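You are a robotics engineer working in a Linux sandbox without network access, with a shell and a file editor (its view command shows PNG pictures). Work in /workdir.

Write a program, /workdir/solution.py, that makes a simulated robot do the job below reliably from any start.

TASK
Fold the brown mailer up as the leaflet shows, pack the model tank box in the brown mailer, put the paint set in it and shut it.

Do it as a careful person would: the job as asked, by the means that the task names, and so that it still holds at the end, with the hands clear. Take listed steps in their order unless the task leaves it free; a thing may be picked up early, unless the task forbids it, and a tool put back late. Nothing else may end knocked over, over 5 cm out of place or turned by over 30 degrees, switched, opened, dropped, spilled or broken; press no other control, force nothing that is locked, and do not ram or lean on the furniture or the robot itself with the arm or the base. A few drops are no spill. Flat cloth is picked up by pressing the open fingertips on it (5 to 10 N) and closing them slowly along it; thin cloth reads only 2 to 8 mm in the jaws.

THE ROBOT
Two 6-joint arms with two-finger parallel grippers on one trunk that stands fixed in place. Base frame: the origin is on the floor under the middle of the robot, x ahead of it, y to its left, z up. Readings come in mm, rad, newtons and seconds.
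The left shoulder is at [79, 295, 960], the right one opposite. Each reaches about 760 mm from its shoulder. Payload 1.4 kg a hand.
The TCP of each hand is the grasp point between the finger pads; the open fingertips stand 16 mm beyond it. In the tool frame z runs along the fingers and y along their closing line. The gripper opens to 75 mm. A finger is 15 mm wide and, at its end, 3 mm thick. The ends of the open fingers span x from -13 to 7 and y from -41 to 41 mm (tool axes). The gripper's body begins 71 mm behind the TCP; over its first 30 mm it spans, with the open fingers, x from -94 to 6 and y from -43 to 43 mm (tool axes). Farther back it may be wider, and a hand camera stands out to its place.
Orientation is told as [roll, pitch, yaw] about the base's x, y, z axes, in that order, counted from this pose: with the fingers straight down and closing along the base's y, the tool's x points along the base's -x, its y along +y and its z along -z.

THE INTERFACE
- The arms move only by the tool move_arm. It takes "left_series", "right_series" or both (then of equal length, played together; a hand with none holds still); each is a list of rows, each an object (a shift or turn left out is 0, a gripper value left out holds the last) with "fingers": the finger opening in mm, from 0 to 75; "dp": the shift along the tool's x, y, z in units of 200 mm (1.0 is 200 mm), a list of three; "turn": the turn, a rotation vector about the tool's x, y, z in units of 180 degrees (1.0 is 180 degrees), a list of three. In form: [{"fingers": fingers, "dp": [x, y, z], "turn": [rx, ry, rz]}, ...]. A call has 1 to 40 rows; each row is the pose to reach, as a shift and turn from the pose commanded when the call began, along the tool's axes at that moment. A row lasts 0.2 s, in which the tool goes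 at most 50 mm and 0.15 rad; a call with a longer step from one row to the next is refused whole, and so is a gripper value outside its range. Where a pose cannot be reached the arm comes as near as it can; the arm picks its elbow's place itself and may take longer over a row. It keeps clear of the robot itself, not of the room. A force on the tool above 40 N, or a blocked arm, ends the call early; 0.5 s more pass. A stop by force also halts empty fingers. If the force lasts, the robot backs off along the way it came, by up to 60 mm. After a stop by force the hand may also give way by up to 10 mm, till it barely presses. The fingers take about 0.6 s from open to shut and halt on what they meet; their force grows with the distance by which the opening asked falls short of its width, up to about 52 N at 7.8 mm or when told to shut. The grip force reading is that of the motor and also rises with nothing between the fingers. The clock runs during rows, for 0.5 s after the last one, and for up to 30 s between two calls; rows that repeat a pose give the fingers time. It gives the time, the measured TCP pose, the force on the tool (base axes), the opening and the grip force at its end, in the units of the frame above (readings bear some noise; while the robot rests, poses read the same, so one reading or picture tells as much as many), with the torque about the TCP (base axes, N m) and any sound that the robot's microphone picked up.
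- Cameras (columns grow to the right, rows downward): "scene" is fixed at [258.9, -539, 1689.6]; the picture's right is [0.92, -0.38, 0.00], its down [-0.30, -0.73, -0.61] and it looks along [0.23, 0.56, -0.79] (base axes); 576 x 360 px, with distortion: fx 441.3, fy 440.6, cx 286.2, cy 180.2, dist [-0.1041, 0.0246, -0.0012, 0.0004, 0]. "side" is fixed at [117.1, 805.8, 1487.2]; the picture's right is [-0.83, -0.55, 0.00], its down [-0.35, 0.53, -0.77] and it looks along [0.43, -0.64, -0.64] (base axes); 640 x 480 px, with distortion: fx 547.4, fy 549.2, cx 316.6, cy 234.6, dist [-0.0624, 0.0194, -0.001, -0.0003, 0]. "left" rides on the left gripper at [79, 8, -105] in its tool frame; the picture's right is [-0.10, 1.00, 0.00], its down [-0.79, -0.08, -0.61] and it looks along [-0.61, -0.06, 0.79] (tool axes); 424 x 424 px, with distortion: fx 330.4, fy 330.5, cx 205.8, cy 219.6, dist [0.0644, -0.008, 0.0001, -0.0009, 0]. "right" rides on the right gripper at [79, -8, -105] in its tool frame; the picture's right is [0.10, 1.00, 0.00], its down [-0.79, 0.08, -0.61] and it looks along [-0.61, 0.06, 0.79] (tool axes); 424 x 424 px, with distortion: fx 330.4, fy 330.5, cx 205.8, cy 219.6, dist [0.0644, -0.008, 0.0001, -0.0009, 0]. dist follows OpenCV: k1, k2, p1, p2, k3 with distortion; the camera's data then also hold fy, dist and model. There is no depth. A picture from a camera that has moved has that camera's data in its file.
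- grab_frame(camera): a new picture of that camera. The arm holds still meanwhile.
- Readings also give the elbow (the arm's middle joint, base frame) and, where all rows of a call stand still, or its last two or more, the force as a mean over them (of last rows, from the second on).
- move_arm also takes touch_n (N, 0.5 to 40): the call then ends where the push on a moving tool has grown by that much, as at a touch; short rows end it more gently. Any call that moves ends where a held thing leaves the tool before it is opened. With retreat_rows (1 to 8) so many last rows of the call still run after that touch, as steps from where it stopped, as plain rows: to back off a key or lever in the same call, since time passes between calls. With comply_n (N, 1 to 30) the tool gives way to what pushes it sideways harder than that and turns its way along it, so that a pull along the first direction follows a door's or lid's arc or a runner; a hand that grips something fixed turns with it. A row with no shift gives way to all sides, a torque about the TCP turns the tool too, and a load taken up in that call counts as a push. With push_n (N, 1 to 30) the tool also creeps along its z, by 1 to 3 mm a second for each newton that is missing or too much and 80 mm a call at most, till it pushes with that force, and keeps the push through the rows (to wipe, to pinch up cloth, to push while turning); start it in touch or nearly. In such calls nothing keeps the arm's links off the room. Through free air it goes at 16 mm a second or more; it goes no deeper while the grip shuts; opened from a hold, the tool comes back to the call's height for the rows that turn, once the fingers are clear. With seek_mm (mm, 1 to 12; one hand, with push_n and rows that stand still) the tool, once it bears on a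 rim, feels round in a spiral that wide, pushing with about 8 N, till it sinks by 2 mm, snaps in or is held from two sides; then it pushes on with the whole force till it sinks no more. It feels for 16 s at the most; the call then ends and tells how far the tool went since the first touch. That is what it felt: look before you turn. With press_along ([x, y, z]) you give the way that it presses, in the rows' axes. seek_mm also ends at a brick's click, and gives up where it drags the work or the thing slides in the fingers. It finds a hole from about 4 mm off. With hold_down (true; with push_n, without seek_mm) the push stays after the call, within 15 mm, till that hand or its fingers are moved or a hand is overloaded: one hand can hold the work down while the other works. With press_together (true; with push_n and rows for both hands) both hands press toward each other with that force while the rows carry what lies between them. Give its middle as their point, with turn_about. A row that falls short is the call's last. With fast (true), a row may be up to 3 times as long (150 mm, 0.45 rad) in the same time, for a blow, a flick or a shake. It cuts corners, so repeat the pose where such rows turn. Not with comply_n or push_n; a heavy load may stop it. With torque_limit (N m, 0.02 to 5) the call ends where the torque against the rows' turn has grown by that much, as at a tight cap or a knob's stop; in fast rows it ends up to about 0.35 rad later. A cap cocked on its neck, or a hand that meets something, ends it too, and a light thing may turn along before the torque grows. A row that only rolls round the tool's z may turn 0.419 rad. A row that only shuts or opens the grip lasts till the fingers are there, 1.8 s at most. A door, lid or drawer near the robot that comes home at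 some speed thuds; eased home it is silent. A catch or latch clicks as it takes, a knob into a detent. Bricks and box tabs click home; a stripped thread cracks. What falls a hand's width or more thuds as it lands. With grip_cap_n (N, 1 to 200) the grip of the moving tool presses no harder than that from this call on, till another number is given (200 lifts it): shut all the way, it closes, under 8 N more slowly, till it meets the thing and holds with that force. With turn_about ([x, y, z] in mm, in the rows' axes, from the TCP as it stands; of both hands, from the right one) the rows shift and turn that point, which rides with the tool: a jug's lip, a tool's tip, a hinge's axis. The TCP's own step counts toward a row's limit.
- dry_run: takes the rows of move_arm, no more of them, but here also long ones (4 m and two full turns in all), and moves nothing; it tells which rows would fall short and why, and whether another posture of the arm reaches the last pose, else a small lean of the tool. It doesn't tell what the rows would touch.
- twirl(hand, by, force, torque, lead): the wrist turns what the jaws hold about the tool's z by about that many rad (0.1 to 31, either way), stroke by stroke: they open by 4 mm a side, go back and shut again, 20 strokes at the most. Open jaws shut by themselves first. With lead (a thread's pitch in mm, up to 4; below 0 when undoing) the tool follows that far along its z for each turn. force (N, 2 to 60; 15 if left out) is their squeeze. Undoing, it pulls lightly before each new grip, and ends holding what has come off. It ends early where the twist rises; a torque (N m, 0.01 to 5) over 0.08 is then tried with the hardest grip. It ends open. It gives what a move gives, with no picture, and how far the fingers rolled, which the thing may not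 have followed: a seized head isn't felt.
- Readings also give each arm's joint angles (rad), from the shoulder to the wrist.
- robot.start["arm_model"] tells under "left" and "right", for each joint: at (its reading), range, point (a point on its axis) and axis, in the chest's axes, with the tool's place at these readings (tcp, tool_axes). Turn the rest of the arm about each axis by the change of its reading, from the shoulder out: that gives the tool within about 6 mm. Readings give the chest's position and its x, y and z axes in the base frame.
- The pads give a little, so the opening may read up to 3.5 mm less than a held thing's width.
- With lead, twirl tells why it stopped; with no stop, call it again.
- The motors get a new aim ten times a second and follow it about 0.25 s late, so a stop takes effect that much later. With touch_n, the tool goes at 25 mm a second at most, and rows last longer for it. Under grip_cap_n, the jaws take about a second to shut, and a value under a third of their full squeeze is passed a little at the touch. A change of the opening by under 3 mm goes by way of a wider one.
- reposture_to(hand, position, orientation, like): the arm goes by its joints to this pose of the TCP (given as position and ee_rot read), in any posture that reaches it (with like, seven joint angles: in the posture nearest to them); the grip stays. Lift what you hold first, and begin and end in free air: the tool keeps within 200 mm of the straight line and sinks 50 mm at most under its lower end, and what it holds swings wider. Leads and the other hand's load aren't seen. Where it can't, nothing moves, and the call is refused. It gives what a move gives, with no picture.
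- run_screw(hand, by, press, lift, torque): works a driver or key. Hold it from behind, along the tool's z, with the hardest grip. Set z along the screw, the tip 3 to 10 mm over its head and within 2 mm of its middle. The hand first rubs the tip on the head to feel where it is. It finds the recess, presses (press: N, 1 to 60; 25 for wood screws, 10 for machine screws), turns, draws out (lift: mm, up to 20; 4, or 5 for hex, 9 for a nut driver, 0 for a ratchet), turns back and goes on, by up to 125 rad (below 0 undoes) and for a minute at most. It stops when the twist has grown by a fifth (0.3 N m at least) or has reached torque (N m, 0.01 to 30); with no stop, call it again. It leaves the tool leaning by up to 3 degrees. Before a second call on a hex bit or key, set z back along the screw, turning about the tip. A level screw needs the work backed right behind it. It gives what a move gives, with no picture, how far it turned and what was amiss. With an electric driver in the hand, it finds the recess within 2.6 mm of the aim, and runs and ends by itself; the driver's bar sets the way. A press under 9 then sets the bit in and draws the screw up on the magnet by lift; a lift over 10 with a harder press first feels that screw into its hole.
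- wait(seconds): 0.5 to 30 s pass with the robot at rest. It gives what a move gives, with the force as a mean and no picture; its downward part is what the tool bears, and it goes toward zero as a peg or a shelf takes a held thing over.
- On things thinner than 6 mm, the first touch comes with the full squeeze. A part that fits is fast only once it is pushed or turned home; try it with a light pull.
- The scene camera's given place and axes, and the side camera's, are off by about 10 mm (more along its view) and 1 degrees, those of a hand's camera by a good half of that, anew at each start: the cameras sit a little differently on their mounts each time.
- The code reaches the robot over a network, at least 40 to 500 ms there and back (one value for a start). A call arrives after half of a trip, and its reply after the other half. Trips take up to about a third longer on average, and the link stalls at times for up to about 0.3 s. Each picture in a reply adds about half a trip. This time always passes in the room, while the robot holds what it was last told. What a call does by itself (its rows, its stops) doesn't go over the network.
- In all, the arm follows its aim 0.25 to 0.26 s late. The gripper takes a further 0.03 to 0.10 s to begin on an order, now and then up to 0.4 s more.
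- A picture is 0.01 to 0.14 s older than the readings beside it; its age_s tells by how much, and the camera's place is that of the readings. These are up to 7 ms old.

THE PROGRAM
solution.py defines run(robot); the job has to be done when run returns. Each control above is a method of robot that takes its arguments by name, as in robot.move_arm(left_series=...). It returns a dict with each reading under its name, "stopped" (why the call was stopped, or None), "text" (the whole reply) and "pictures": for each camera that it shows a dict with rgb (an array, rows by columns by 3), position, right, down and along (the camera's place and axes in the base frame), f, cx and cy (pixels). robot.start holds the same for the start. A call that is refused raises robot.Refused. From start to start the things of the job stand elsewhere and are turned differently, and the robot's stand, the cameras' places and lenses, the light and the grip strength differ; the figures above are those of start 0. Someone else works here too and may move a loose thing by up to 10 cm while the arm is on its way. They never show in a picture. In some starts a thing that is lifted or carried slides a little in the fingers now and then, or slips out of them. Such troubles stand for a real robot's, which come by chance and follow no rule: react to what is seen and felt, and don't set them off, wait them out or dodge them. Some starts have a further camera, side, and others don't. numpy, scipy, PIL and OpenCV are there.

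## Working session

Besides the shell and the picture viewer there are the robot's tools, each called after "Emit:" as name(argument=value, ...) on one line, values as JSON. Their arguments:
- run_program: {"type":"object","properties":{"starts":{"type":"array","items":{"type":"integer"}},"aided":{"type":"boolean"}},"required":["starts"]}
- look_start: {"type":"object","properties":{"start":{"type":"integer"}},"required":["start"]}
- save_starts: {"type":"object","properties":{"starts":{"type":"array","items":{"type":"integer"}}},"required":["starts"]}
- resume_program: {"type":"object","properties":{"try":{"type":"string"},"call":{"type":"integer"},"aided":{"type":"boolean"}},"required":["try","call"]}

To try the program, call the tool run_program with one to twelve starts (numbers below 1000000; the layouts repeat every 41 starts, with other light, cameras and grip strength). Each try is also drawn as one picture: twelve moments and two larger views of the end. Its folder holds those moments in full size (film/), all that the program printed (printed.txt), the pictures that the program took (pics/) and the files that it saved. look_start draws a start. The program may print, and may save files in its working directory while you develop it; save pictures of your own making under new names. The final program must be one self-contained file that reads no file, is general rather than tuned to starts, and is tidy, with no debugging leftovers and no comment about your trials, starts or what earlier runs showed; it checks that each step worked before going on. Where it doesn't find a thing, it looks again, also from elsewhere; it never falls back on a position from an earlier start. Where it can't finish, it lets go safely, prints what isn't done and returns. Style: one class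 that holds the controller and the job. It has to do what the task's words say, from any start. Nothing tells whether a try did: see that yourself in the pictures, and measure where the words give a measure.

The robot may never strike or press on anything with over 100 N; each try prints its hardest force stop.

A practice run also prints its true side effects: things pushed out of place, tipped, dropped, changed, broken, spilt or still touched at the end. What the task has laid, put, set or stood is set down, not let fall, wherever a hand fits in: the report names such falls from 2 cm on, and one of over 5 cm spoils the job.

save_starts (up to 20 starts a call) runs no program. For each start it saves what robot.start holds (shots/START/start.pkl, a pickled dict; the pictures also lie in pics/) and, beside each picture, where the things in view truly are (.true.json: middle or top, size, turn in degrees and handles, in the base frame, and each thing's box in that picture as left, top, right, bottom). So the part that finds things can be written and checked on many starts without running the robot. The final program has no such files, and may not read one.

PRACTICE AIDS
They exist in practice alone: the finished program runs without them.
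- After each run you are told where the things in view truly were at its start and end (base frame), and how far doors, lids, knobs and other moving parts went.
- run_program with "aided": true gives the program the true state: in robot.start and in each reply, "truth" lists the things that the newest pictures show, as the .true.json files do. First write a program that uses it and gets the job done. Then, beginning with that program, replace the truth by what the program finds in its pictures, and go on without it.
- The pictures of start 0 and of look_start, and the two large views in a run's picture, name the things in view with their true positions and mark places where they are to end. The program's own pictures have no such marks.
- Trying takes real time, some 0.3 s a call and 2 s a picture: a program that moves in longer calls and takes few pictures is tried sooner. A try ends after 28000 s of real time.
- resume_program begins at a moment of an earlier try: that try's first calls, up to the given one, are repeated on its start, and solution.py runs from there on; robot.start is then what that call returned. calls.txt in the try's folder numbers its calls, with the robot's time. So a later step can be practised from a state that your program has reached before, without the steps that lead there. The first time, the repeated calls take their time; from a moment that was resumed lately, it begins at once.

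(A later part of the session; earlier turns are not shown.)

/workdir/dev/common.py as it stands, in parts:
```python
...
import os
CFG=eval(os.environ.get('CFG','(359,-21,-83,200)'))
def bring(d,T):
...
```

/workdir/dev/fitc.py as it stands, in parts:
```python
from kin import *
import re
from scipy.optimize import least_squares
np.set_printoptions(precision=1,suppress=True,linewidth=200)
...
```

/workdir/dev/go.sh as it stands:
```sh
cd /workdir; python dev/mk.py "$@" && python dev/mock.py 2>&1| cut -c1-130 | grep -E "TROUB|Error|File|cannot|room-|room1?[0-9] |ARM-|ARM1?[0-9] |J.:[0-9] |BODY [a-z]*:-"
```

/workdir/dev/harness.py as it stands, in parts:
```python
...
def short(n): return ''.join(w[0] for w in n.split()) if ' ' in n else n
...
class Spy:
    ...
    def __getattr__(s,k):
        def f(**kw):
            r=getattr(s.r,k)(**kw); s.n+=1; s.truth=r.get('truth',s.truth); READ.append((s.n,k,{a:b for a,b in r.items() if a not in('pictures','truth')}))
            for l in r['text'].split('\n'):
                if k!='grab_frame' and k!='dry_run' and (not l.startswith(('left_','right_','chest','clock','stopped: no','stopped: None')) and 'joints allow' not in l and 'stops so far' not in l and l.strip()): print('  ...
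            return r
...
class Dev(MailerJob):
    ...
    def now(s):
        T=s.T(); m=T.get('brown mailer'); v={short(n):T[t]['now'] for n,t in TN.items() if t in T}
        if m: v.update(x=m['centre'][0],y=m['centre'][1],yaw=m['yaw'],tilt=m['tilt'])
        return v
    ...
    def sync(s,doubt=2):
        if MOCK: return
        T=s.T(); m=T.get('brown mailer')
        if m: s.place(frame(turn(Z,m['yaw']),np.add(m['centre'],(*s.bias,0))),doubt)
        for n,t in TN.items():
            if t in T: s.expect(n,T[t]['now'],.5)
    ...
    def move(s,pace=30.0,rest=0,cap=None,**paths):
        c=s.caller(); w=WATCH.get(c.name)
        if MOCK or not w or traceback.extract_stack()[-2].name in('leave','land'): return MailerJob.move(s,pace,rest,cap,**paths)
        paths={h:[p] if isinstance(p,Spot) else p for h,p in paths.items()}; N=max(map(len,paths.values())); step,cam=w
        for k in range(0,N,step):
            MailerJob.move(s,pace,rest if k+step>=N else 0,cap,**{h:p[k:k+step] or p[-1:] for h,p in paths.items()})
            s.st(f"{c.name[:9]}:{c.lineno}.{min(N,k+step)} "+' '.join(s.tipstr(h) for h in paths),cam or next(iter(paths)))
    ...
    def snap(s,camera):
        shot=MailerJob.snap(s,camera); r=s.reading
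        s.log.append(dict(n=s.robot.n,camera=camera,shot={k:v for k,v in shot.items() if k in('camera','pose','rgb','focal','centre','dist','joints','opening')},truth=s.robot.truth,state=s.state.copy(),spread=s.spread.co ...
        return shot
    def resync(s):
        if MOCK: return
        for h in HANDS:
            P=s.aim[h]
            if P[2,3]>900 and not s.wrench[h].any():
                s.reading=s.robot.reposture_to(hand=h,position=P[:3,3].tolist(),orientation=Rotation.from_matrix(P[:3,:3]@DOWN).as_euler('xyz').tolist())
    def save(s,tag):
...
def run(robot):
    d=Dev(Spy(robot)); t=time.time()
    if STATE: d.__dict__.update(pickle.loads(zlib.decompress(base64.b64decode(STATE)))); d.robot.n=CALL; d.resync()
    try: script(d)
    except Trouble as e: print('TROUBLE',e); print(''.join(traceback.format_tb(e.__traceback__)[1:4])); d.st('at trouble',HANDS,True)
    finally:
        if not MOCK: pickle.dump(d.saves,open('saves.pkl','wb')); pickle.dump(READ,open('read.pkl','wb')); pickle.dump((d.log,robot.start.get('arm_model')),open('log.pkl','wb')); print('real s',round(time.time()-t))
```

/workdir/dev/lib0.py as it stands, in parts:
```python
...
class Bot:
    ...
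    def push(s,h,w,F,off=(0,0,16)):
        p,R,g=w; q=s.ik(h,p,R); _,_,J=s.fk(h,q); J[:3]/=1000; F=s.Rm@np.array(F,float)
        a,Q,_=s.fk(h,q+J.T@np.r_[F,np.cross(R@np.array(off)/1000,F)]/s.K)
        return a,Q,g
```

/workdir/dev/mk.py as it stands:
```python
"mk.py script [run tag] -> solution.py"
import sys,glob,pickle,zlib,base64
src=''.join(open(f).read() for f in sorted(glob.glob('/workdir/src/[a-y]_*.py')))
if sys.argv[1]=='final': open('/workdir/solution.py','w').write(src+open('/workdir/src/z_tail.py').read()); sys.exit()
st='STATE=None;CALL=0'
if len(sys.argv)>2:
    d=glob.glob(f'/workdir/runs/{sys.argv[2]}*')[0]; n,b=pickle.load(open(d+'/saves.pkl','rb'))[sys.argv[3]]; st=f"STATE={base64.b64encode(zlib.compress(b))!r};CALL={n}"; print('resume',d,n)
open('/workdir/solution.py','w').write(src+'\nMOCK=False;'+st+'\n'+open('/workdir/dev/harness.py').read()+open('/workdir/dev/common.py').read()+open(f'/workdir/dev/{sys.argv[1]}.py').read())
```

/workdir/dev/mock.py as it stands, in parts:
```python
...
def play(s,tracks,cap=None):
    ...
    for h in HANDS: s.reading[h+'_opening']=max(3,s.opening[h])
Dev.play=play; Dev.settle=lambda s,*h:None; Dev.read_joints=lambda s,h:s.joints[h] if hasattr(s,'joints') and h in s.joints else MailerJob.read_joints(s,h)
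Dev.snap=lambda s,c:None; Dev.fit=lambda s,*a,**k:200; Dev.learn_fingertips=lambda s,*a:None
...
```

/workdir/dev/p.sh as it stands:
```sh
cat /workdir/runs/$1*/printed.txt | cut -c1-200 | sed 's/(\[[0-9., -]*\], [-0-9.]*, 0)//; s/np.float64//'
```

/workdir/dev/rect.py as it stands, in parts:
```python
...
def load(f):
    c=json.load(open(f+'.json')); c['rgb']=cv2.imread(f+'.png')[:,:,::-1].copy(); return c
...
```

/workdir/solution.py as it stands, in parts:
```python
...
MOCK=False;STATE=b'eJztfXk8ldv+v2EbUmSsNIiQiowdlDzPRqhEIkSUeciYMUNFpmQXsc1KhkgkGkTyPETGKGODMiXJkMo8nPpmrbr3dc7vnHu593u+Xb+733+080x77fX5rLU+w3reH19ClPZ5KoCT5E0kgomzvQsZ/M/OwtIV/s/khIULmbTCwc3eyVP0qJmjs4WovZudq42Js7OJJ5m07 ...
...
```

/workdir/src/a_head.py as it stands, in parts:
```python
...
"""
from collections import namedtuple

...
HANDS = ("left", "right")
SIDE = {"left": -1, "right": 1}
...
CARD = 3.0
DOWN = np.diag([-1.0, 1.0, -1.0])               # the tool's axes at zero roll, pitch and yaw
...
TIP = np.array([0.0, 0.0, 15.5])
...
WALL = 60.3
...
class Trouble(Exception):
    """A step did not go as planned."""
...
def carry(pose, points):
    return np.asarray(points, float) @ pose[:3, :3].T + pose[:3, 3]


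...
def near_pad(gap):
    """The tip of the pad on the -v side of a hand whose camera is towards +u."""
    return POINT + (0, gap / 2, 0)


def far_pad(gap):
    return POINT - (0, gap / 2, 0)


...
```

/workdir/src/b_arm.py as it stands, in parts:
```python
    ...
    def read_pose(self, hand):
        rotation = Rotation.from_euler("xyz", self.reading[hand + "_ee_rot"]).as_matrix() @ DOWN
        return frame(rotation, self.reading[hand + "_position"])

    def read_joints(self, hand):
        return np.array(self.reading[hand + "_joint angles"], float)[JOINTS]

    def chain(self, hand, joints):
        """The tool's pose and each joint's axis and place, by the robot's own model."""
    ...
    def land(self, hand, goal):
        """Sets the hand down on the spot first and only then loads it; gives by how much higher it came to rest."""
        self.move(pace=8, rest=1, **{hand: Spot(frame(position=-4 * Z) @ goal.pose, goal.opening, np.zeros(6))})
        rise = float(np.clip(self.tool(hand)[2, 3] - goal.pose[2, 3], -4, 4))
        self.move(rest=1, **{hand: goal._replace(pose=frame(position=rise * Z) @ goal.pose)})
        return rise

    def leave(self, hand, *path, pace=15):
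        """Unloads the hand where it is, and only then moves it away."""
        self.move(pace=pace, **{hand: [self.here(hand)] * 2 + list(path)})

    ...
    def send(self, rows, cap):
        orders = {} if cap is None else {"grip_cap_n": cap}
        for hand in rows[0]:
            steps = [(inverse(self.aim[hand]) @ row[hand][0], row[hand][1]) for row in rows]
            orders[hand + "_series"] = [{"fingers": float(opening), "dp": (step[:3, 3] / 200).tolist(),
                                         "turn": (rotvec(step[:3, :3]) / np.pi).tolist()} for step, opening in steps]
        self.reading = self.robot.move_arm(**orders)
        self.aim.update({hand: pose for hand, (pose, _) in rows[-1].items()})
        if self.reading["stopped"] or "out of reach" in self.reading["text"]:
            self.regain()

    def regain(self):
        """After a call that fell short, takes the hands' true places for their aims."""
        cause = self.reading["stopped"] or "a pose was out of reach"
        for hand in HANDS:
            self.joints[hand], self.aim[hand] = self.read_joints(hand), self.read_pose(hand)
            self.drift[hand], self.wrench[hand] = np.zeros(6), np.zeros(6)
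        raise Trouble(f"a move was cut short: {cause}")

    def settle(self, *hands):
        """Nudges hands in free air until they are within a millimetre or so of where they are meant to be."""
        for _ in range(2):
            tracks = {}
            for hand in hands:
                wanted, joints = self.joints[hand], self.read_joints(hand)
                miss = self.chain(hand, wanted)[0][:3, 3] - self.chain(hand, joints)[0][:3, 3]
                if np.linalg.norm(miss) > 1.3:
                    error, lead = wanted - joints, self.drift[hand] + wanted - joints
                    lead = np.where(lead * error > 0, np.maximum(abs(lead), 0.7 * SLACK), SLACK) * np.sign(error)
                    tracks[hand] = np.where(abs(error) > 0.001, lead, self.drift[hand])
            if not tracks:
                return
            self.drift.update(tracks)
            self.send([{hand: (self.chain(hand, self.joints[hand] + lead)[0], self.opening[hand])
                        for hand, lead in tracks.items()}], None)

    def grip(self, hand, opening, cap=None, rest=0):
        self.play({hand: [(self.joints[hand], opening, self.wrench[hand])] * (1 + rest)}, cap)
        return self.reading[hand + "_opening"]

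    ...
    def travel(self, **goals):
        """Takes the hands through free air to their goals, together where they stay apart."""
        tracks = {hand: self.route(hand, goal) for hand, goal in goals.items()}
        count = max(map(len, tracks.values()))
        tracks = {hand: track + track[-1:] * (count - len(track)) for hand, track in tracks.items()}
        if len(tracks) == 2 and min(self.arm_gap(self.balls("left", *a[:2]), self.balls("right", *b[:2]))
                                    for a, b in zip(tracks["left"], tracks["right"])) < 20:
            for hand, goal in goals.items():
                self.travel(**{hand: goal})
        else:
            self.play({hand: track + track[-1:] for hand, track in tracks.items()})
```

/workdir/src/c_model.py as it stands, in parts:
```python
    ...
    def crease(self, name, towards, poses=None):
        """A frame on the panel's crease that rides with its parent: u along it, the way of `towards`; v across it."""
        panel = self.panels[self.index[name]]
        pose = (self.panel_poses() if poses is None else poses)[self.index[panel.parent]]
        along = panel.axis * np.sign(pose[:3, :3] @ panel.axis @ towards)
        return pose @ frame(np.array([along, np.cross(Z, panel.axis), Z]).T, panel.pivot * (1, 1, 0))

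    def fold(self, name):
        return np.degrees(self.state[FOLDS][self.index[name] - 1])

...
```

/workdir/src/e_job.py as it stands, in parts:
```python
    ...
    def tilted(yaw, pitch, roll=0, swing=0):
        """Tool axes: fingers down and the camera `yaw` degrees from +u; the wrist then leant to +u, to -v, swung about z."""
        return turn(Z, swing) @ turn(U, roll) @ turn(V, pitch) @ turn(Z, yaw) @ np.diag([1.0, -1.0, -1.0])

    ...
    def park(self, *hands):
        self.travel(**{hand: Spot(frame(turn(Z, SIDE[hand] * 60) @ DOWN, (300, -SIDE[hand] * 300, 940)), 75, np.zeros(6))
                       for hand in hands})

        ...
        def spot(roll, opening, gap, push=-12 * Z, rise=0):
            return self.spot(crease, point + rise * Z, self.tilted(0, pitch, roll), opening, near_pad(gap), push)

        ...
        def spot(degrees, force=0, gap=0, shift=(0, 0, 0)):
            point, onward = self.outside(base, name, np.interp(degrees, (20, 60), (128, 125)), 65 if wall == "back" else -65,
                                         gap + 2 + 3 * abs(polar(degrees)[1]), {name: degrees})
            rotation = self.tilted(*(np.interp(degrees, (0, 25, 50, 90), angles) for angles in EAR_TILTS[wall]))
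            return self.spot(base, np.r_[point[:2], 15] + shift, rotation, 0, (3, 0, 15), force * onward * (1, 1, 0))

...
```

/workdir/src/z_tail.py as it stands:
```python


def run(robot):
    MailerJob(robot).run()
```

```bash
cd /workdir; sh dev/p.sh 058 | head -66 | cut -c1-150
```

```text
[65 t96] swing_fro:761.1 r(32,-90,26) m(-1,1,10) F(-1,0,0) g45.1/0 front=23 x=396 y=-24 yaw=-87
[69 t99] swing_fro:763.1 r(34,-82,21) m(1,2,5) F(-0,-3,-2) g45.0/1 
[71 t102] swing_fro:764.7 r(33,-52,48) m(-1,-6,13) F(1,-8,3) g45.2/2 front=63
[73 t104] swing_fro:766.3 r(31,-59,47) m(-3,-1,13) F(-1,3,0) g2.3/52 front=78
[77 t109] swing_fro:771.1 r(31,-41,49) m(-3,7,15) F(-0,-4,3) g2.3/52 front=92 x=404
[79 t111] swing_fro:774.1 r(26,-39,50) m(-7,9,16) F(-1,4,-1) g2.3/52 x=369 y=-22 yaw=-101 tilt=2
[83 t115] swing_fro:777.5 r(28,-17,36) m(-6,12,11) F(0,-2,6) g2.3/52 front=129 x=364 tilt=0
[85 t118] swing_fro:778.2 r(28,-49,49) m(-6,2,15) F(-2,4,0) g2.3/52 front=91 x=359
[88 t120] swing_fro:780.1 r(32,-46,101) m(-1,3,12) F(-1,-1,-3) g35.7/0 front=66 x=363 y=-26
[90 t122] LOOK front 
== checkpoint front call 91
[98 t134] pry:687.1 r(103,164,4) m(7,-12,-4) F(1,0,9) g54.4/7 rw=2 y=-28
[100 t136] pry:688.1 r(92,166,20) m(7,-11,-5) F(4,-3,9) g50.6/0 rw=13
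[103 t139] rest 
== checkpoint wing call 103
[109 t151] lift_back:797.1 r(127,179,39) m(-2,2,13) F(1,-4,2) g45.0/0 
[112 t155] lift_back:799.4 r(98,178,41) m(2,1,8) F(2,0,-2) g45.0/0 rw=30
[114 t157] lift_back:800.2 r(106,180,28) m(-1,3,11) F(0,-2,2) g16.4/0 back=2 rw=27
[116 t160] lift_back:803.4 r(107,128,103) m(1,-2,4) F(-1,5,-5) g2.7/15 back=39 lid=6 lo=2 rw=29 y=-30 tilt=2
[118 t162] lift_back:803.7 r(108,67,128) m(4,-4,3) F(0,2,-3) g2.4/15 back=70
[120 t164] lift_back:804.2 r(109,141,84) m(3,-6,-1) F(3,-5,1) g2.4/15 back=34 lid=-1 lo=1 rw=31 x=361 y=-28 tilt=0
[123 t167] lift_back:806.1 r(144,137,115) m(-1,1,11) F(-1,3,-1) g29.8/0 back=29 rw=15
[129 t179] LOOK back 
== checkpoint lifted call 129
[132 t188] press_bac:820.3 r(62,166,50) m(1,1,11) F(1,-2,3) g0.0/39 back=30 lo=2 lt=2 rw=19 tilt=6
[134 t191] press_bac:821.5 r(62,77,123) m(0,6,12) F(1,5,-1) g0.0/38 back=75 lid=3 lt=4 li=4 rw=17 x=359 y=-26 tilt=10
[136 t195] press_bac:824.8 r(55,1,35) m(-7,-21,14) F(1,5,21) g0.0/38 back=143 lid=2 lbe=-11 lo=-0 lt=-0 li=0 rbe=-11 rw=15 x=357 y=-28 yaw=-103 tilt=0
[138 t200] press_bac:827.7 r(148,87,93) m(-1,1,11) F(-0,-2,1) g0.0/37 lbe=-3 rbe=-3
[140 t207] LOOK back 
== checkpoint back call 141
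[144 t214] hold_fron:849.1 l(35,-73,18) m(1,-2,-2) F(-1,-0,1) g52.1/0 back=72
[147 t216] hold_fron:852.1 l(34,-73,7) m(1,-2,5) F(2,-1,6) g52.0/0 
[149 t218] hold_fron:853.3 l(36,-65,7) m(2,-4,2) F(2,-3,10) g29.9/0 front=68 x=355
[151 t221] hold_fron:853.6 l(35,-56,7) m(1,-5,2) F(1,-2,10) g1.9/52 front=91 back=69
[158 t227] LOOK sides front=90 x=373 yaw=-91
== checkpoint heldr call 158
[161 t234] fold_ear:886.1 r(124,78,29) m(-2,1,12) F(-1,-0,2) g0.0/40 
[165 t240] fold_ear:888.6 r(97,33,36) m(3,14,20) F(4,1,4) g0.0/40 back=93 rbe=72 rw=71
[167 t243] fold_ear:888.11 r(45,54,31) m(2,9,15) F(2,-2,1) g0.0/40 back=56 rbe=165 rw=35
[169 t246] fold_ear:890.5 r(129,26,53) m(-3,2,12) F(-1,-1,-2) g0.0/40 rbe=87
[171 t252] LOOK sides 
[174 t257] fold_ear:886.1 r(125,-70,26) m(-0,-1,9) F(-0,-2,1) g0.1/40 
[177 t261] fold_ear:888.6 r(90,-13,27) m(-2,-1,11) F(1,-2,1) g0.1/40 rfe=91
[179 t264] fold_ear:888.11 r(49,-35,27) m(5,6,10) F(2,5,-0) g0.1/40 rfe=162
[181 t267] fold_ear:890.5 r(131,-17,53) m(-1,1,11) F(0,3,-2) g0.1/40 rfe=87
[183 t270] LOOK sides 
== checkpoint earsr call 183
[186 t279] nudge_bac:836.3 r(61,49,124) m(-0,6,13) F(2,5,-1) g0.0/37 back=93 tuck=-2
[188 t282] nudge_bac:836.5 r(150,85,122) m(-0,0,12) F(-2,-2,-1) g0.0/38 back=73
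[190 t288] LOOK sides 
[193 t295] roll_side:906.1 r(227,-8,15) m(-3,1,9) F(1,0,0) g0.1/37 l(37,-52,11) m(2,-1,0) F(-1,0,-0) g1.9/51 lo=3 tilt=3
[197 t298] roll_side:908.1 r(211,-4,12) m(4,4,6) F(4,1,-2) g0.1/37 back=71 x=378 y=-24
[199 t299] roll_side:909.1 l(41,-51,7) m(7,-0,1) F(8,-3,15) g1.9/52 lo=1 ro=5 rt=2 ri=2 y=-22 tilt=0
[201 t302] roll_side:916.3 r(116,-7,117) m(-1,1,12) F(0,0,-2) g0.1/37 ro=69 rt=8 ri=7
[203 t305] roll_side:916.6 r(76,-6,76) m(-4,2,13) F(-0,-0,3) g70.1/0 rfe=89 rbe=90 ro=88 rt=68 ri=14
[205 t307] roll_side:918.3 r(69,-3,66) m(-12,5,45) F(1,-10,26) g18.8/5 rfe=96 rbe=119 ro=91 rt=84 ri=4
[207 t309] roll_side:918.5 r(71,-3,67) m(-15,5,38) F(3,-6,15) g13.0/2 rfe=92 ri=2
[209 t311] roll_side:920.1 r(72,-2,66) m(-13,6,37) F(3,-6,15) g0.1/40 rbe=121 rt=87
[212 t315] roll_side:922.1 r(72,-2,61) m(-12,6,54) F(5,-11,32) g0.1/40 rfe=110 rbe=124 rt=90 ri=-2
[217 t324] LOOK sides back=67 rfe=87 rbe=87 ro=52 rt=54 ri=1 x=384 yaw=-89
== checkpoint sider call 217
[224 t335] hold_fron:849.1 r(32,-71,53) m(-2,1,9) F(0,0,1) g51.5/0 front=66 x=386 y=-26
[227 t337] hold_fron:852.1 r(33,-70,39) m(-1,1,10) F(0,1,1) g51.5/0 
[229 t339] hold_fron:853.3 r(33,-60,39) m(-0,1,11) F(1,-3,1) g29.6/0 
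[231 t347] hold_fron:853.6 r(26,-43,44) m(-7,8,15) F(-0,-1,2) g2.8/9 front=87 x=394 y=-21
[238 t354] LOOK sides front=89 x=379 y=-26 yaw=-92
```

```bash
cd /workdir
python - <<'E'
s=open('src/b_arm.py').read()
a=s.index('        self.reading = self.robot.move_arm(**orders)'); b=s.index('    def settle(self')
s=s[:a]+'''        self.reading = self.robot.move_arm(**orders)
        cause = self.reading["stopped"]
        done = int(re.search(r"row (\\d+)", cause + " row 1")[1]) if cause else len(rows)
        self.aim.update({hand: pose for hand, (pose, _) in rows[done - 1].items()})
        if not cause and "out of reach" not in self.reading["text"]:
            return
        for hand in [hand for hand in HANDS if f"{hand} hand" in (cause or "")] or rows[0]:
            self.aim[hand] = self.read_pose(hand)
        if cause and "left the tool" in cause and len(rows) > 1:
            return self.send(rows[max(done - 1, 1):], cap)
        for hand in rows[0]:
            self.joints[hand], self.drift[hand], self.wrench[hand] = self.read_joints(hand), np.zeros(6), np.zeros(6)
        raise Trouble(f"a move was cut short: {cause or 'a pose was out of reach'}")

    def anchor(self, hand):
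        """If a hand in free air is well off its aim, the aim has been lost in a stop; gives it anew, absolutely."""
        aim = self.aim[hand]
        if np.linalg.norm(carry(aim, TIP) - carry(self.read_pose(hand), TIP)) > 11:
            angles = Rotation.from_matrix(aim[:3, :3] @ DOWN).as_euler("xyz")
            self.reading = self.robot.reposture_to(hand=hand, position=aim[:3, 3].tolist(), orientation=angles.tolist(),
                                                   like=self.reading[hand + "_joint angles"])

'''+s[b:]
s=s.replace('''            self.play({hand: track + track[-1:] for hand, track in tracks.items()})''','''            self.play({hand: track + track[-1:] for hand, track in tracks.items()})
            for hand in goals:
                self.anchor(hand)''')
s=s.replace('''        if np.linalg.norm(carry(aim, TIP) - carry(self.read_pose(hand), TIP)) > 11:''','''        if np.linalg.norm(self.chain(hand, self.joints[hand])[0][:3, 3] - self.read_pose(hand)[:3, 3]) > 7:''')
open('src/b_arm.py','w').write(s)
s=open('src/a_head.py').read()
s=s.replace('from collections import namedtuple','import re\nfrom collections import namedtuple')
open('src/a_head.py','w').write(s)
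s=open('dev/harness.py').read()
s=s.replace("if P[2,3]>900 and not s.wrench[h].any():","if P[2,3]>785 and not s.wrench[h].any() and s.opening[h]>30:").replace("as_euler('xyz').tolist())","as_euler('xyz').tolist(),like=s.reading[h+'_joint angles'])")
s=s.replace("r=getattr(s.r,k)(**kw); s.n+=1;","r=getattr(s.r,k)(**kw); s.n+=1; k=='reposture_to' and print('  reposture',s.n);")
open('dev/harness.py','w').write(s)
s=open('dev/mock.py').read()
s=s.replace("Dev.play=play;","Dev.play=play; Dev.anchor=lambda s,h:None;")
open('dev/mock.py','w').write(s)
E
grep -h "stopped in" runs/0[45]*/printed.txt | cut -c1-160 | sort | uniq | head -5; sh dev/go.sh t1
```

```text
  TXT 116 stopped in row 2 (right hand): the arm was blocked; the commanded pose is now the measured one
  TXT 237 stopped in row 4 (left hand): the force on the tool passed its limit at 40 N (the readings are from after the stop); the commanded pose is now the mea
  TXT 275 stopped in row 7 (left hand): the held thing left the tool; the commanded pose is now the measured one
  TXT 285 stopped in row 3 (right hand): the held thing left the tool; the commanded pose is now the measured one
  TXT 81 stopped in row 4 (right hand): the force on the tool passed its limit at 40 N (the readings are from after the stop); the commanded pose is now the mea
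roll_side:930 l n12 J4:58  ARM17  fing lfe:1,lbe:5 
```

```bash
cd /workdir; sed -i 's/(359,-21,-83,200)/(359,-21,-83,175)/' dev/common.py; python dev/mk.py t1
```

```text
(no output)
```

Emit:
run_program(starts=[6,32], aided=true)

```text
start 6: the program ran to its end; ended at 215 s after 141 calls; force stops 0; side effects: none; picture: runs/059_start6/film.png
truly, at the start (base frame, mm): brown mailer middle [359.0, -21.0, 751.0], turned -83.0 degrees; model tank box middle [369.0, 354.0, 760.0], turned -59.0 degrees; brown mailer inside top [363.0, -20.0, 753.0], turned -83.0 degrees; paint set middle [631.0, -86.0, 758.0], turned -169.0 degrees; brown mailer left wall top middle [342.0, 131.0, 751.0], turned to -0.0 degrees (shut 90.0, open 0.0); brown mailer right front ear middle [292.0, -137.0, 751.0], turned to -0.0 degrees (shut 90.0, open 0.0); brown mailer left inner wall middle [338.0, 164.0, 751.0], turned to -0.0 degrees (shut 90.0, open 0.0); brown mailer left outer wall middle [346.0, 97.0, 751.0], turned to 0.0 degrees (shut 90.0, open 0.0); brown mailer right outer wall middle [373.0, -139.0, 751.0], turned to 0.0 degrees (shut 90.0, open 0.0); brown mailer left front ear middle [267.0, 77.0, 751.0], turned to -0.0 degrees (shut 90.0, open 0.0); brown mailer front wall middle [278.0, -30.0, 751.0], turned to 0.0 degrees (shut 90.0, open 0.0); brown mailer right wall top middle [377.0, -173.0, 751.0], turned to -0.0 degrees (shut 90.0, open 0.0); brown mailer right inner wall middle [381.0, -206.0, 751.0], turned to -0.0 degrees (shut 90.0, open 0.0); brown mailer left back ear middle [427.0, 95.0, 751.0], turned to 0.0 degrees (shut 90.0, open 0.0); brown mailer right back ear middle [452.0, -119.0, 751.0], turned to 0.0 degrees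 (shut 90.0, open 0.0); brown mailer back wall middle [441.0, -12.0, 751.0], turned to -0.0 degrees (shut 90.0, open 0.0)
truly, at the end (base frame, mm): brown mailer middle [311.0, 6.0, 752.0], turned -120.0 degrees; model tank box middle [369.0, 354.0, 760.0], turned -59.0 degrees; brown mailer inside top [315.0, 4.0, 753.0], turned -120.0 degrees; paint set middle [671.0, -130.0, 758.0], turned -148.0 degrees; brown mailer left inner wall middle [403.0, 168.0, 751.0], turned to 0.3 degrees (shut 90.0, open 0.0); brown mailer left wall top middle [387.0, 139.0, 752.0], turned to -0.3 degrees (shut 90.0, open 0.0); brown mailer left outer wall middle [370.0, 110.0, 752.0], turned to 0.0 degrees (shut 90.0, open 0.0); brown mailer right lid wing middle [384.0, -148.0, 819.0], turned to 16.1 degrees (shut 90.0, open 0.0); brown mailer left front ear middle [309.0, 131.0, 778.0], turned to 0.1 degrees (shut 90.0, open 0.0); brown mailer left back ear middle [430.0, 62.0, 767.0], turned to -1.1 degrees (shut 90.0, open 0.0); brown mailer right back ear middle [323.0, -124.0, 768.0], turned to 1.3 degrees (shut 90.0, open 0.0); brown mailer right outer wall middle [252.0, -97.0, 752.0], turned to 0.0 degrees (shut 90.0, open 0.0); brown mailer right wall top middle [235.0, -127.0, 752.0], turned to 0.0 degrees (shut 90.0, open 0.0); brown mailer right inner wall middle [219.0, -155.0, 752.0], turned to 0.0 degrees (shut 90.0, open 0.0); brown mailer lid middle [436.0, -64.0, 814.0], turned to 0.8 degrees (shut 90.0, open 0.0); brown mailer left lid wing middle [485.0, 22.0, 814.0], turned to 0.1 degrees (shut 90.0, open 0.0)
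truly, parts that move: brown mailer left wall top turns from 90 (shut) to 0 (open) degrees: -0 at the start, -0.4 to 4.3 on the way, -0.3 at the end; brown mailer right front ear turns from 90 (shut) to 0 (open) degrees: -0 at the start, -0.5 to -0 on the way, -0.5 at the end; brown mailer left inner wall turns from 90 (shut) to 0 (open) degrees: -0 at the start, -0 to 3.8 on the way, 0.3 at the end; brown mailer left outer wall turns from 90 (shut) to 0 (open) degrees: 0 at the start, 0 to 2.5 on the way, 0 at the end; brown mailer right outer wall turns from 90 (shut) to 0 (open) degrees: 0 at the start, -0.5 to 1.7 on the way, 0 at the end; brown mailer left front ear turns from 90 (shut) to 0 (open) degrees: -0 at the start, -0 to 0.1 on the way, 0.1 at the end; brown mailer front wall turns from 90 (shut) to 0 (open) degrees: 0 at the start, 0 to 130.7 on the way, 65.9 at the end; brown mailer right wall top turns from 90 (shut) to 0 (open) degrees: -0 at the start, -0 to -0 on the way, 0 at the end
 y=-24 yaw=-85
[31 t51] LOOK bring x=394 y=-22 yaw=-87
== checkpoint placed call 32
[42 t67] rest front=7 x=392
[52 t81] rest front=15 x=395
[61 t94] rest front=25
== checkpoint pried call 61
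[67 t104] swing_fro:773.1 r(36,-93,17) m(2,-3,-2) F(-0,-0,2) g45.3/0 
[71 t108] swing_fro:775.1 r(35,-79,19) m(1,3,-0) F(-0,-3,1) g45.2/0 
[73 t110] swing_fro:776.7 r(32,-55,37) m(-1,-9,2) F(3,-9,3) g45.5/2 front=55 x=399
[75 t112] swing_fro:778.3 r(30,-53,40) m(-4,5,6) F(-1,3,-0) g2.7/52 front=76 x=402
[79 t118] swing_fro:783.1 r(30,-41,40) m(-4,7,6) F(-0,-2,3) g2.7/52 front=93 x=404
[81 t119] swing_fro:786.1 r(25,-34,43) m(-9,14,9) F(-2,3,0) g2.7/52 rbe=2 ro=2 x=375 yaw=-101 tilt=2
[85 t124] swing_fro:789.5 r(29,-19,30) m(-5,10,4) F(-1,1,8) g2.7/52 front=131 x=366 y=-25 tilt=0
[87 t126] swing_fro:790.2 r(27,-47,41) m(-7,3,7) F(-1,2,4) g2.7/52 front=91 x=362 y=-23
[90 t128] swing_fro:792.1 r(32,-46,91) m(-2,2,2) F(-1,1,-2) g35.6/0 front=67 y=-25
[92 t130] LOOK front 
== checkpoint front call 93
[102 t145] rest ro=0 rw=14
== checkpoint wing call 102
[108 t158] lift_back:809.1 r(129,178,26) m(1,1,0) F(-0,-2,2) g44.9/0 
[110 t160] lift_back:811.4 r(95,176,32) m(-1,-1,-1) F(0,-0,-1) g44.9/0 rw=24
[112 t162] lift_back:812.2 r(106,178,17) m(-0,1,-0) F(2,-3,4) g15.2/0 rw=22
[114 t165] lift_back:815.4 r(106,129,95) m(1,-1,-5) F(0,2,-3) g2.6/17 back=36 lid=9 rw=29 y=-27
[116 t167] lift_back:815.7 r(107,70,123) m(3,-1,-2) F(-1,6,-4) g2.7/14 back=67 lo=2 tilt=2
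[118 t170] lift_back:816.2 r(109,143,80) m(3,-4,-5) F(1,-3,3) g2.7/14 back=31 lid=2 tilt=0
[121 t172] lift_back:818.1 r(145,134,102) m(0,-2,-2) F(-0,4,-2) g29.5/0 back=28 lid=1 rw=16
[127 t184] LOOK back lo=-0
== checkpoint lifted call 127
[130 t193] press_bac:832.3 r(62,166,40) m(1,1,1) F(0,-5,1) g0.0/40 lo=2 rw=20 tilt=4
[132 t196] press_bac:833.5 r(65,79,112) m(3,8,0) F(1,5,-2) g0.0/40 back=67 lid=2 lt=4 li=4 rw=17 x=355 y=-24 yaw=-104 tilt=11
[134 t200] press_bac:836.8 r(87,-15,-1) m(25,-36,-22) F(5,6,17) g0.0/40 lo=0 lt=-0 li=0 rw=20 x=312 y=6 yaw=-119 tilt=0
[136 t205] press_bac:839.7 r(150,86,81) m(1,-0,-1) F(-2,-1,-0) g0.0/40 back=34 lid=1 rw=16
[138 t213] LOOK back 
== checkpoint back call 139
TROUBLE back
  File "solution.py", line 1048, in script
    front(d); wing(d); back(d); sides(d)
                       ~~~~^^^
  File "solution.py", line 1036, in back
    if d.fold('back')<70: raise Trouble('back')
                          ^^^^^^^^^^^^^^^^^^^^^

[141 t215] at trouble rw=16 x=311 y=6 yaw=-120
real s 359

start 32: the program ran to its end; ended at 111 s after 78 calls; force stops 0; side effects: mailer is still touched; picture: runs/059_start32/film.png
truly, at the start (base frame, mm): brown mailer middle [367.0, -10.0, 751.0], turned -92.0 degrees; model tank box middle [440.0, 268.0, 760.0], turned -35.0 degrees; paint set middle [568.0, -231.0, 758.0], turned -57.0 degrees; brown mailer right inner wall middle [359.0, -196.0, 751.0], turned to -0.0 degrees (shut 90.0, open 0.0); brown mailer left inner wall middle [375.0, 176.0, 751.0], turned to -0.0 degrees (shut 90.0, open 0.0); brown mailer right wall top middle [360.0, -163.0, 751.0], turned to -0.0 degrees (shut 90.0, open 0.0); brown mailer left wall top middle [373.0, 143.0, 751.0],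 turned to -0.0 degrees (shut 90.0, open 0.0); brown mailer right outer wall middle [361.0, -129.0, 751.0], turned to -0.0 degrees (shut 90.0, open 0.0); brown mailer right front ear middle [281.0, -114.0, 751.0], turned to -0.0 degrees (shut 90.0, open 0.0); brown mailer left front ear middle [291.0, 101.0, 751.0], turned to -0.0 degrees (shut 90.0, open 0.0); brown mailer left outer wall middle [372.0, 109.0, 751.0], turned to -0.0 degrees (shut 90.0, open 0.0); brown mailer right back ear middle [442.0, -121.0, 751.0], turned to 0.0 degrees (shut 90.0, open 0.0)
truly, at the end (base frame, mm): brown mailer middle [389.0, -15.0, 751.0], turned -91.0 degrees; model tank box middle [440.0, 268.0, 760.0], turned -35.0 degrees; brown mailer inside top [393.0, -15.0, 753.0], turned -91.0 degrees; paint set middle [568.0, -231.0, 758.0], turned -57.0 degrees; brown mailer front wall middle [308.0, -14.0, 756.0], turned to 7.8 degrees (shut 90.0, open 0.0); brown mailer left outer wall middle [391.0, 104.0, 752.0], turned to 0.1 degrees (shut 90.0, open 0.0); brown mailer right front ear middle [307.0, -121.0, 755.0], turned to 0.0 degrees (shut 90.0, open 0.0); brown mailer back wall middle [471.0, -17.0, 752.0], turned to 0.0 degrees (shut 90.0, open 0.0); brown mailer left back ear middle [471.0, 91.0, 752.0], turned to 0.1 degrees (shut 90.0, open 0.0); brown mailer left front ear middle [311.0, 94.0, 755.0], turned to 0.0 degrees (shut 90.0, open 0.0); brown mailer left wall top middle [392.0, 138.0, 752.0], turned to -0.0 degrees (shut 90.0, open 0.0); brown mailer right outer wall middle [387.0, -134.0, 752.0], turned to 0.0 degrees (shut 90.0, open 0.0); brown mailer right wall top middle [386.0, -168.0, 752.0], turned to -0.0 degrees (shut 90.0, open 0.0); brown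 mailer left inner wall middle [392.0, 171.0, 752.0], turned to -0.0 degrees (shut 90.0, open 0.0); brown mailer right back ear middle [468.0, -124.0, 752.0], turned to 0.0 degrees (shut 90.0, open 0.0); brown mailer right inner wall middle [386.0, -201.0, 752.0], turned to -0.0 degrees (shut 90.0, open 0.0)
truly, parts that move: brown mailer right inner wall turns from 90 (shut) to 0 (open) degrees: -0 at the start, -0 to -0 on the way, -0 at the end; brown mailer left inner wall turns from 90 (shut) to 0 (open) degrees: -0 at the start, -0 to -0 on the way, -0 at the end; brown mailer right wall top turns from 90 (shut) to 0 (open) degrees: -0 at the start, -0 to -0 on the way, -0 at the end; brown mailer left wall top turns from 90 (shut) to 0 (open) degrees: -0 at the start, -0 to -0 on the way, -0 at the end; brown mailer right outer wall turns from 90 (shut) to 0 (open) degrees: -0 at the start, -0 to 0.1 on the way, 0 at the end; brown mailer right front ear turns from 90 (shut) to 0 (open) degrees: -0 at the start, -0 to -0 on the way, 0 at the end; brown mailer left front ear turns from 90 (shut) to 0 (open) degrees: -0 at the start, -0 to -0 on the way, 0 at the end; brown mailer left outer wall turns from 90 (shut) to 0 (open) degrees: -0 at the start, -0 to 0.1 on the way, 0.1 at the end
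bias [-2.4  6.9]
[23 t37] LOOK bring x=391 y=-14 yaw=-92
== checkpoint placed call 24
[34 t52] rest front=2
[43 t66] rest front=5 x=388
[53 t79] rest 
[62 t92] rest front=7 x=386
== checkpoint pried call 62
[68 t102] swing_fro:773.1 r(36,-98,11) m(2,-1,-3) F(0,-0,5) g44.6/0 
[72 t105] swing_fro:775.1 r(32,-87,16) m(-2,3,2) F(1,-4,1) g44.9/2 
[74 t108] swing_fro:776.7 r(24,-18,52) m(-10,27,16) F(1,-3,0) g44.6/0 x=389
[76 t110] swing_fro:778.3 r(34,-56,35) m(0,2,1) F(0,2,-1) g0.1/45 
TROUBLE the fingers missed the front wall
  File "solution.py", line 1048, in script
    front(d); wing(d); back(d); sides(d)
    ~~~~~^^^
  File "solution.py", line 1027, in front
    d.swing_front(d.site(-100,358,60)); d.look('right'); d.park('right'); d.save('front')
    ~~~~~~~~~~~~~^^^^^^^^^^^^^^^^^^^^^
  File "solution.py", line 780, in swing_front
    raise Trouble("the fingers missed the front wall")

[78 t110] at trouble front=8 x=389 y=-15 yaw=-91
real s 167
```

```bash
cd /workdir; cat > dev/rd.py <<'E'
import pickle,sys,glob,numpy as np
R=pickle.load(open(glob.glob(f'/workdir/runs/{sys.argv[1]}*')[0]+'/read.pkl','rb')); a,b=map(int,sys.argv[2:4])
for n,k,r in R:
    if a<=n<=b and k!='grab_frame': print(n,*[f"| {np.round(r[h+'_position']).astype(int)} {np.degrees(r[h+'_ee_rot']).round(1)} F{np.round(r[h+'_contact_force']).astype(int)} g{r[h+'_opening']:.1f}/{r[h+'_grip_force']:.0f}" for h in(sys.argv[4:] or('left','right'))])
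E
python dev/rd.py 059_start32 27 41 right; echo; python dev/rd.py 059_start6 36 50 right; grep -n "def grip\|cap=13" -A1 src/*.py | head
```

```text
27 | [307 -51 786] [ -0.8 -35.6  87. ] F[-1  0 -1] g75.1/0
28 | [306 -52 768] [  0.1 -36.2  86.5] F[-1 -2 10] g75.1/0
29 | [304 -54 767] [  1.2 -35.3  85.4] F[-1  0 10] g75.1/0
30 | [307 -55 766] [  1.2 -35.1  85.6] F[-3 -2 18] g66.3/11
31 | [333 -53 788] [ 48.1 -25.8  59.8] F[-1  0 12] g53.1/0
32 | [328 -52 796] [ 50.7 -24.8  58. ] F[-2 -2 14] g74.1/0
33 | [325 -51 814] [ 35.9 -30.8  66. ] F[ 4  0 -1] g74.8/0
35 | [305 -53 784] [ -0.4 -35.2  86.8] F[ 0 -1  1] g74.8/0
36 | [307 -52 785] [ -0.7 -35.5  87.2] F[-2 -1  1] g74.8/0
37 | [304 -52 768] [  0.1 -36.   86.8] F[-2 -4 12] g74.8/0
38 | [303 -55 767] [  0.7 -35.3  85.7] F[ 3 -1 12] g74.9/0
39 | [305 -56 767] [  1.1 -35.   85.5] F[-4 -2 20] g66.5/11
40 | [332 -54 789] [ 48.4 -25.1  59.7] F[ 1  1 11] g53.6/0
41 | [326 -54 796] [ 50.8 -24.2  58.2] F[-1 -1 14] g74.4/0

36 | [316 -66 767] [ -1.5 -35.8  94.8] F[-1 -4 10] g74.8/0
37 | [315 -70 765] [ -0.5 -35.   93.1] F[ 2  1 12] g74.8/0
38 | [317 -70 765] [ -0.1 -35.2  93.5] F[-3 -2 19] g68.1/13
39 | [343 -67 787] [ 47.7 -27.7  66.6] F[-1 -1 12] g52.4/0
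40 | [338 -67 795] [ 50.3 -26.4  65.1] F[-1 -1 14] g74.0/0
41 | [334 -64 813] [ 35.4 -32.   73.1] F[4 0 0] g75.1/0
43 | [313 -67 783] [ -1.3 -35.1  94.8] F[-2 -1  2] g75.1/0
44 | [313 -67 783] [ -1.3 -35.4  95.1] F[-2 -1  1] g75.1/0
45 | [316 -65 784] [ -1.8 -35.7  95.2] F[-3  0  1] g75.1/0
46 | [314 -67 766] [ -0.9 -35.6  94.3] F[-1 -2 10] g75.1/0
47 | [313 -69 765] [ -0.2 -35.1  93.4] F[ 2 -1 12] g74.7/0
48 | [315 -69 765] [  0.2 -34.9  93.6] F[-3 -2 18] g67.7/13
49 | [336 -66 788] [ 48.7 -26.7  66.4] F[-4 -1 10] g55.0/0
50 | [332 -67 794] [ 51.  -25.5  65. ] F[-2  0 11] g74.3/0
src/b_arm.py:175:    def grip(self, hand, opening, cap=None, rest=0):
src/b_arm.py-176-        self.play({hand: [(self.joints[hand], opening, self.wrench[hand])] * (1 + rest)}, cap)
--
src/e_job.py:63:        self.move(cap=13, rest=3, **{hand: spot(-3, span - 15, span - 2)})
src/e_job.py-64-        self.move(**{hand: spot(roll, span - 15, self.reading[hand + "_opening"])})
--
src/e_job.py:132:        def gripping(degrees, gap=3, opening=0, push=(0, 0, 0), radius=30):
src/e_job.py-133-            point = self.flap(38, radius, degrees, 1.5)[0]
```

```bash
cd /workdir
cat >> dev/common.py <<'E'
def xpry(d,h,name,cap=13,L=12,pitch=35,r0=-3,roll=38,steps=1,back=8,share=0,shut=15,rate=None):
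    C,a,length={'front':(d.crease('front',-SIDE[h]*V),35,WALL),'wing':(d.crease(h+' wing',-U),-12,53),'inner':(d.crease(h+' inner',-U),24,60)}[name]
    full=name if name=='front' else h+' '+name; span=length+back; p=np.array([a,-back,CARD]); g=min(75,span+7)
    def S(r,o,gap,F=L,rise=0,sh=0):
        s=d.spot(C,p+rise*Z,d.tilted(0,pitch,r),o,near_pad(gap),-F*Z); t=d.spot(C,p,d.tilted(0,pitch,r),o,far_pad(gap),-F*Z)
        return s._replace(wrench=(1-sh)*s.wrench+sh*t.wrench)
    out=f"{full} cap{cap} L{L} p{pitch} r{r0} sh{share} b{back}:"
    try:
        d.travel(**{h:S(r0,g,g,0,20)}); d.settle(h); p[2]+=d.land(h,S(r0,g,g,sh=share))
        d.move(cap=cap,rest=3,**{h:S(r0,span-shut,span-2,sh=share)}); g=span-2 if MOCK else d.reading[h+'_opening']; out+=f" z{p[2]:.1f} g{g:.1f}/{d.reading[h+'_grip_force']:.0f}"
        for r in np.linspace(r0,roll,steps+1)[1:]:
            d.move(**{h:S(r,span-shut,g)})
            if steps>1 and not MOCK: d.snap(h); out+=f" | {r:.0f}:{d.now().get(short(full),-9):.0f}"
            out+=f" g{d.reading[h+'_opening']:.1f}/{d.reading[h+'_grip_force']:.0f}"
    except Trouble as e: out+=' STOP'
    d.grip(h,75,200); d.leave(h,S(min(roll-12,20),75,span,0,30))
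    if not MOCK: d.snap(h); d.sync(); print(out,'REST',f"{d.fold(full):.0f}")
E
cat > dev/t2.py <<'E'
def script(d):
    xpry(d,'right','front',cap=7,steps=5)
    d.park('right')
    for h,cap in (('right',13),('left',7)):
        xpry(d,h,'wing',cap=cap,steps=5,back=13); xpry(d,h,'inner',cap=cap,steps=5,pitch=15,back=4); d.park(h)
E
sh dev/go.sh t2 059_start32 placed
```

```text
resume /workdir/runs/059_start32 24
xpry:1051 l n16 J5:14 room-10   fing  
land:219 l n4 J2:65 room-15   fing lid:-1,lw:6 
land:221 l n3 J2:65 room-15   fing lid:-1,lw:6 
xpry:1052 l n4 J2:65 room-15   fing lw:-3,lid:-1 
xpry:1054 l n2 J2:63 room-15   fing lw:-2,lid:-2 
xpry:1054 l n2 J2:60 room-10   fing lid:-2,lw:5 
xpry:1054 l n2 J2:55 room-4   fing lid:-3,lw:6 
xpry:1054 l n2 J4:48 room-2   fing lid:-3,lw:6 
xpry:1054 l n2 J4:32 room1   fing lid:-2 
xpry:1058 l n1 J4:32 room-2   fing lid:-3 
leave:226 l n6 J4:32 room-6   fing lid:-3 
xpry:1051 l n16 J4:39 room-3   fing  
```

```bash
cd /workdir; cat > dev/t2.py <<'E'
def script(d):
    xpry(d,'right','front',cap=7,steps=5)
    xpry(d,'right','wing',cap=7,steps=5,back=13); xpry(d,'right','inner',cap=13,steps=5,pitch=15,back=8); d.park('right')
    xpry(d,'left','inner',cap=7,steps=5,pitch=15,back=8); d.park('left')
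E
sh dev/go.sh t2 059_start32 placed
```

```text
resume /workdir/runs/059_start32 24
```

Emit:
resume_program(try="runs/059_start32", call=24, aided=true)

```text
start 32: the program ran to its end; ended at 120 s after 77 calls; force stops 0; side effects: none; picture: runs/060_start32/film.png
truly, at the start (base frame, mm): brown mailer middle [367.0, -10.0, 751.0], turned -92.0 degrees; model tank box middle [440.0, 268.0, 760.0], turned -35.0 degrees; paint set middle [568.0, -231.0, 758.0], turned -57.0 degrees; brown mailer right inner wall middle [359.0, -196.0, 751.0], turned to -0.0 degrees (shut 90.0, open 0.0); brown mailer left inner wall middle [375.0, 176.0, 751.0], turned to -0.0 degrees (shut 90.0, open 0.0); brown mailer right wall top middle [360.0, -163.0, 751.0], turned to -0.0 degrees (shut 90.0, open 0.0); brown mailer left wall top middle [373.0, 143.0, 751.0], turned to -0.0 degrees (shut 90.0, open 0.0); brown mailer right outer wall middle [361.0, -129.0, 751.0], turned to -0.0 degrees (shut 90.0, open 0.0); brown mailer right front ear middle [281.0, -114.0, 751.0], turned to -0.0 degrees (shut 90.0, open 0.0); brown mailer left front ear middle [291.0, 101.0, 751.0], turned to -0.0 degrees (shut 90.0, open 0.0); brown mailer left outer wall middle [372.0, 109.0, 751.0], turned to -0.0 degrees (shut 90.0, open 0.0); brown mailer right back ear middle [442.0, -121.0, 751.0], turned to 0.0 degrees (shut 90.0, open 0.0)
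truly, at the end (base frame, mm): brown mailer middle [392.0, -13.0, 752.0], turned -93.0 degrees; model tank box middle [440.0, 268.0, 760.0], turned -35.0 degrees; brown mailer inside top [396.0, -14.0, 753.0], turned -93.0 degrees; paint set middle [568.0, -231.0, 758.0], turned -57.0 degrees; brown mailer right inner wall middle [383.0, -198.0, 758.0], turned to 13.8 degrees (shut 90.0, open 0.0); brown mailer left inner wall middle [400.0, 172.0, 752.0], turned to -0.1 degrees (shut 90.0, open 0.0); brown mailer right wall top middle [385.0, -166.0, 752.0], turned to -0.8 degrees (shut 90.0, open 0.0); brown mailer left wall top middle [399.0, 139.0, 752.0], turned to 1.0 degrees (shut 90.0, open 0.0); brown mailer right front ear middle [306.0, -117.0, 752.0], turned to 0.0 degrees (shut 90.0, open 0.0); brown mailer left front ear middle [316.0, 98.0, 752.0], turned to 0.0 degrees (shut 90.0, open 0.0); brown mailer right outer wall middle [386.0, -132.0, 752.0], turned to 0.1 degrees (shut 90.0, open 0.0); brown mailer left outer wall middle [397.0, 105.0, 752.0], turned to -0.0 degrees (shut 90.0, open 0.0); brown mailer right back ear middle [467.0, -124.0, 752.0], turned to 0.5 degrees (shut 90.0, open 0.0); brown mailer left back ear middle [477.0, 90.0, 752.0], turned to 0.1 degrees (shut 90.0, open 0.0); brown mailer front wall middle [310.0, -10.0, 752.0], turned to 1.4 degrees (shut 90.0, open 0.0); brown mailer right lid wing middle [550.0, -120.0, 754.0], turned to 6.6 degrees (shut 90.0, open 0.0)
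truly, parts that move: brown mailer right inner wall turns from 90 (shut) to 0 (open) degrees: -0 at the start, -0 to 41.3 on the way, 13.8 at the end; brown mailer left inner wall turns from 90 (shut) to 0 (open) degrees: -0 at the start, -0.4 to 4.3 on the way, -0.1 at the end; brown mailer right wall top turns from 90 (shut) to 0 (open) degrees: -0 at the start, -1.2 to 3.4 on the way, -0.8 at the end; brown mailer left wall top turns from 90 (shut) to 0 (open) degrees: -0 at the start, -0.1 to 4.5 on the way, 1 at the end; brown mailer right outer wall turns from 90 (shut) to 0 (open) degrees: -0 at the start, -0.2 to 0.8 on the way, 0.1 at the end; brown mailer right front ear turns from 90 (shut) to 0 (open) degrees: -0 at the start, -0 to -0 on the way, 0 at the end; brown mailer left front ear turns from 90 (shut) to 0 (open) degrees: -0 at the start, -0 to -0 on the way, 0 at the end; brown mailer left outer wall turns from 90 (shut) to 0 (open) degrees: -0 at the start, -0.1 to 0.1 on the way, -0 at the end
  reposture 25
  reposture 26
front cap7 L12 p35 r-3 sh0 b8: z6.2 g62.2/11 | 5:9 g61.9/10 | 13:17 g61.1/7 | 22:1 g53.2/0 | 30:1 g53.0/0 | 38:1 g52.6/0 REST 1
right wing cap7 L12 p35 r-3 sh0 b13: z3.3 g60.1/8 | 5:10 g59.8/6 | 13:19 g56.2/5 | 22:7 g50.7/0 | 30:7 g50.0/0 | 38:7 g50.5/0 REST 7
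right inner cap13 L12 p15 r-3 sh0 b8: z4.0 g63.0/8 | 5:8 g59.9/8 | 13:15 g56.7/8 | 22:24 g54.5/8 | 30:33 g54.5/8 | 38:41 g54.5/8 REST 14
left inner cap7 L12 p15 r-3 sh0 b8: z5.0 g65.0/7 | 5:4 g64.9/6 | 13:-0 g53.9/0 | 22:-0 g53.1/0 | 30:-0 g53.0/0 | 38:-0 g53.1/0 REST -0
real s 130
```

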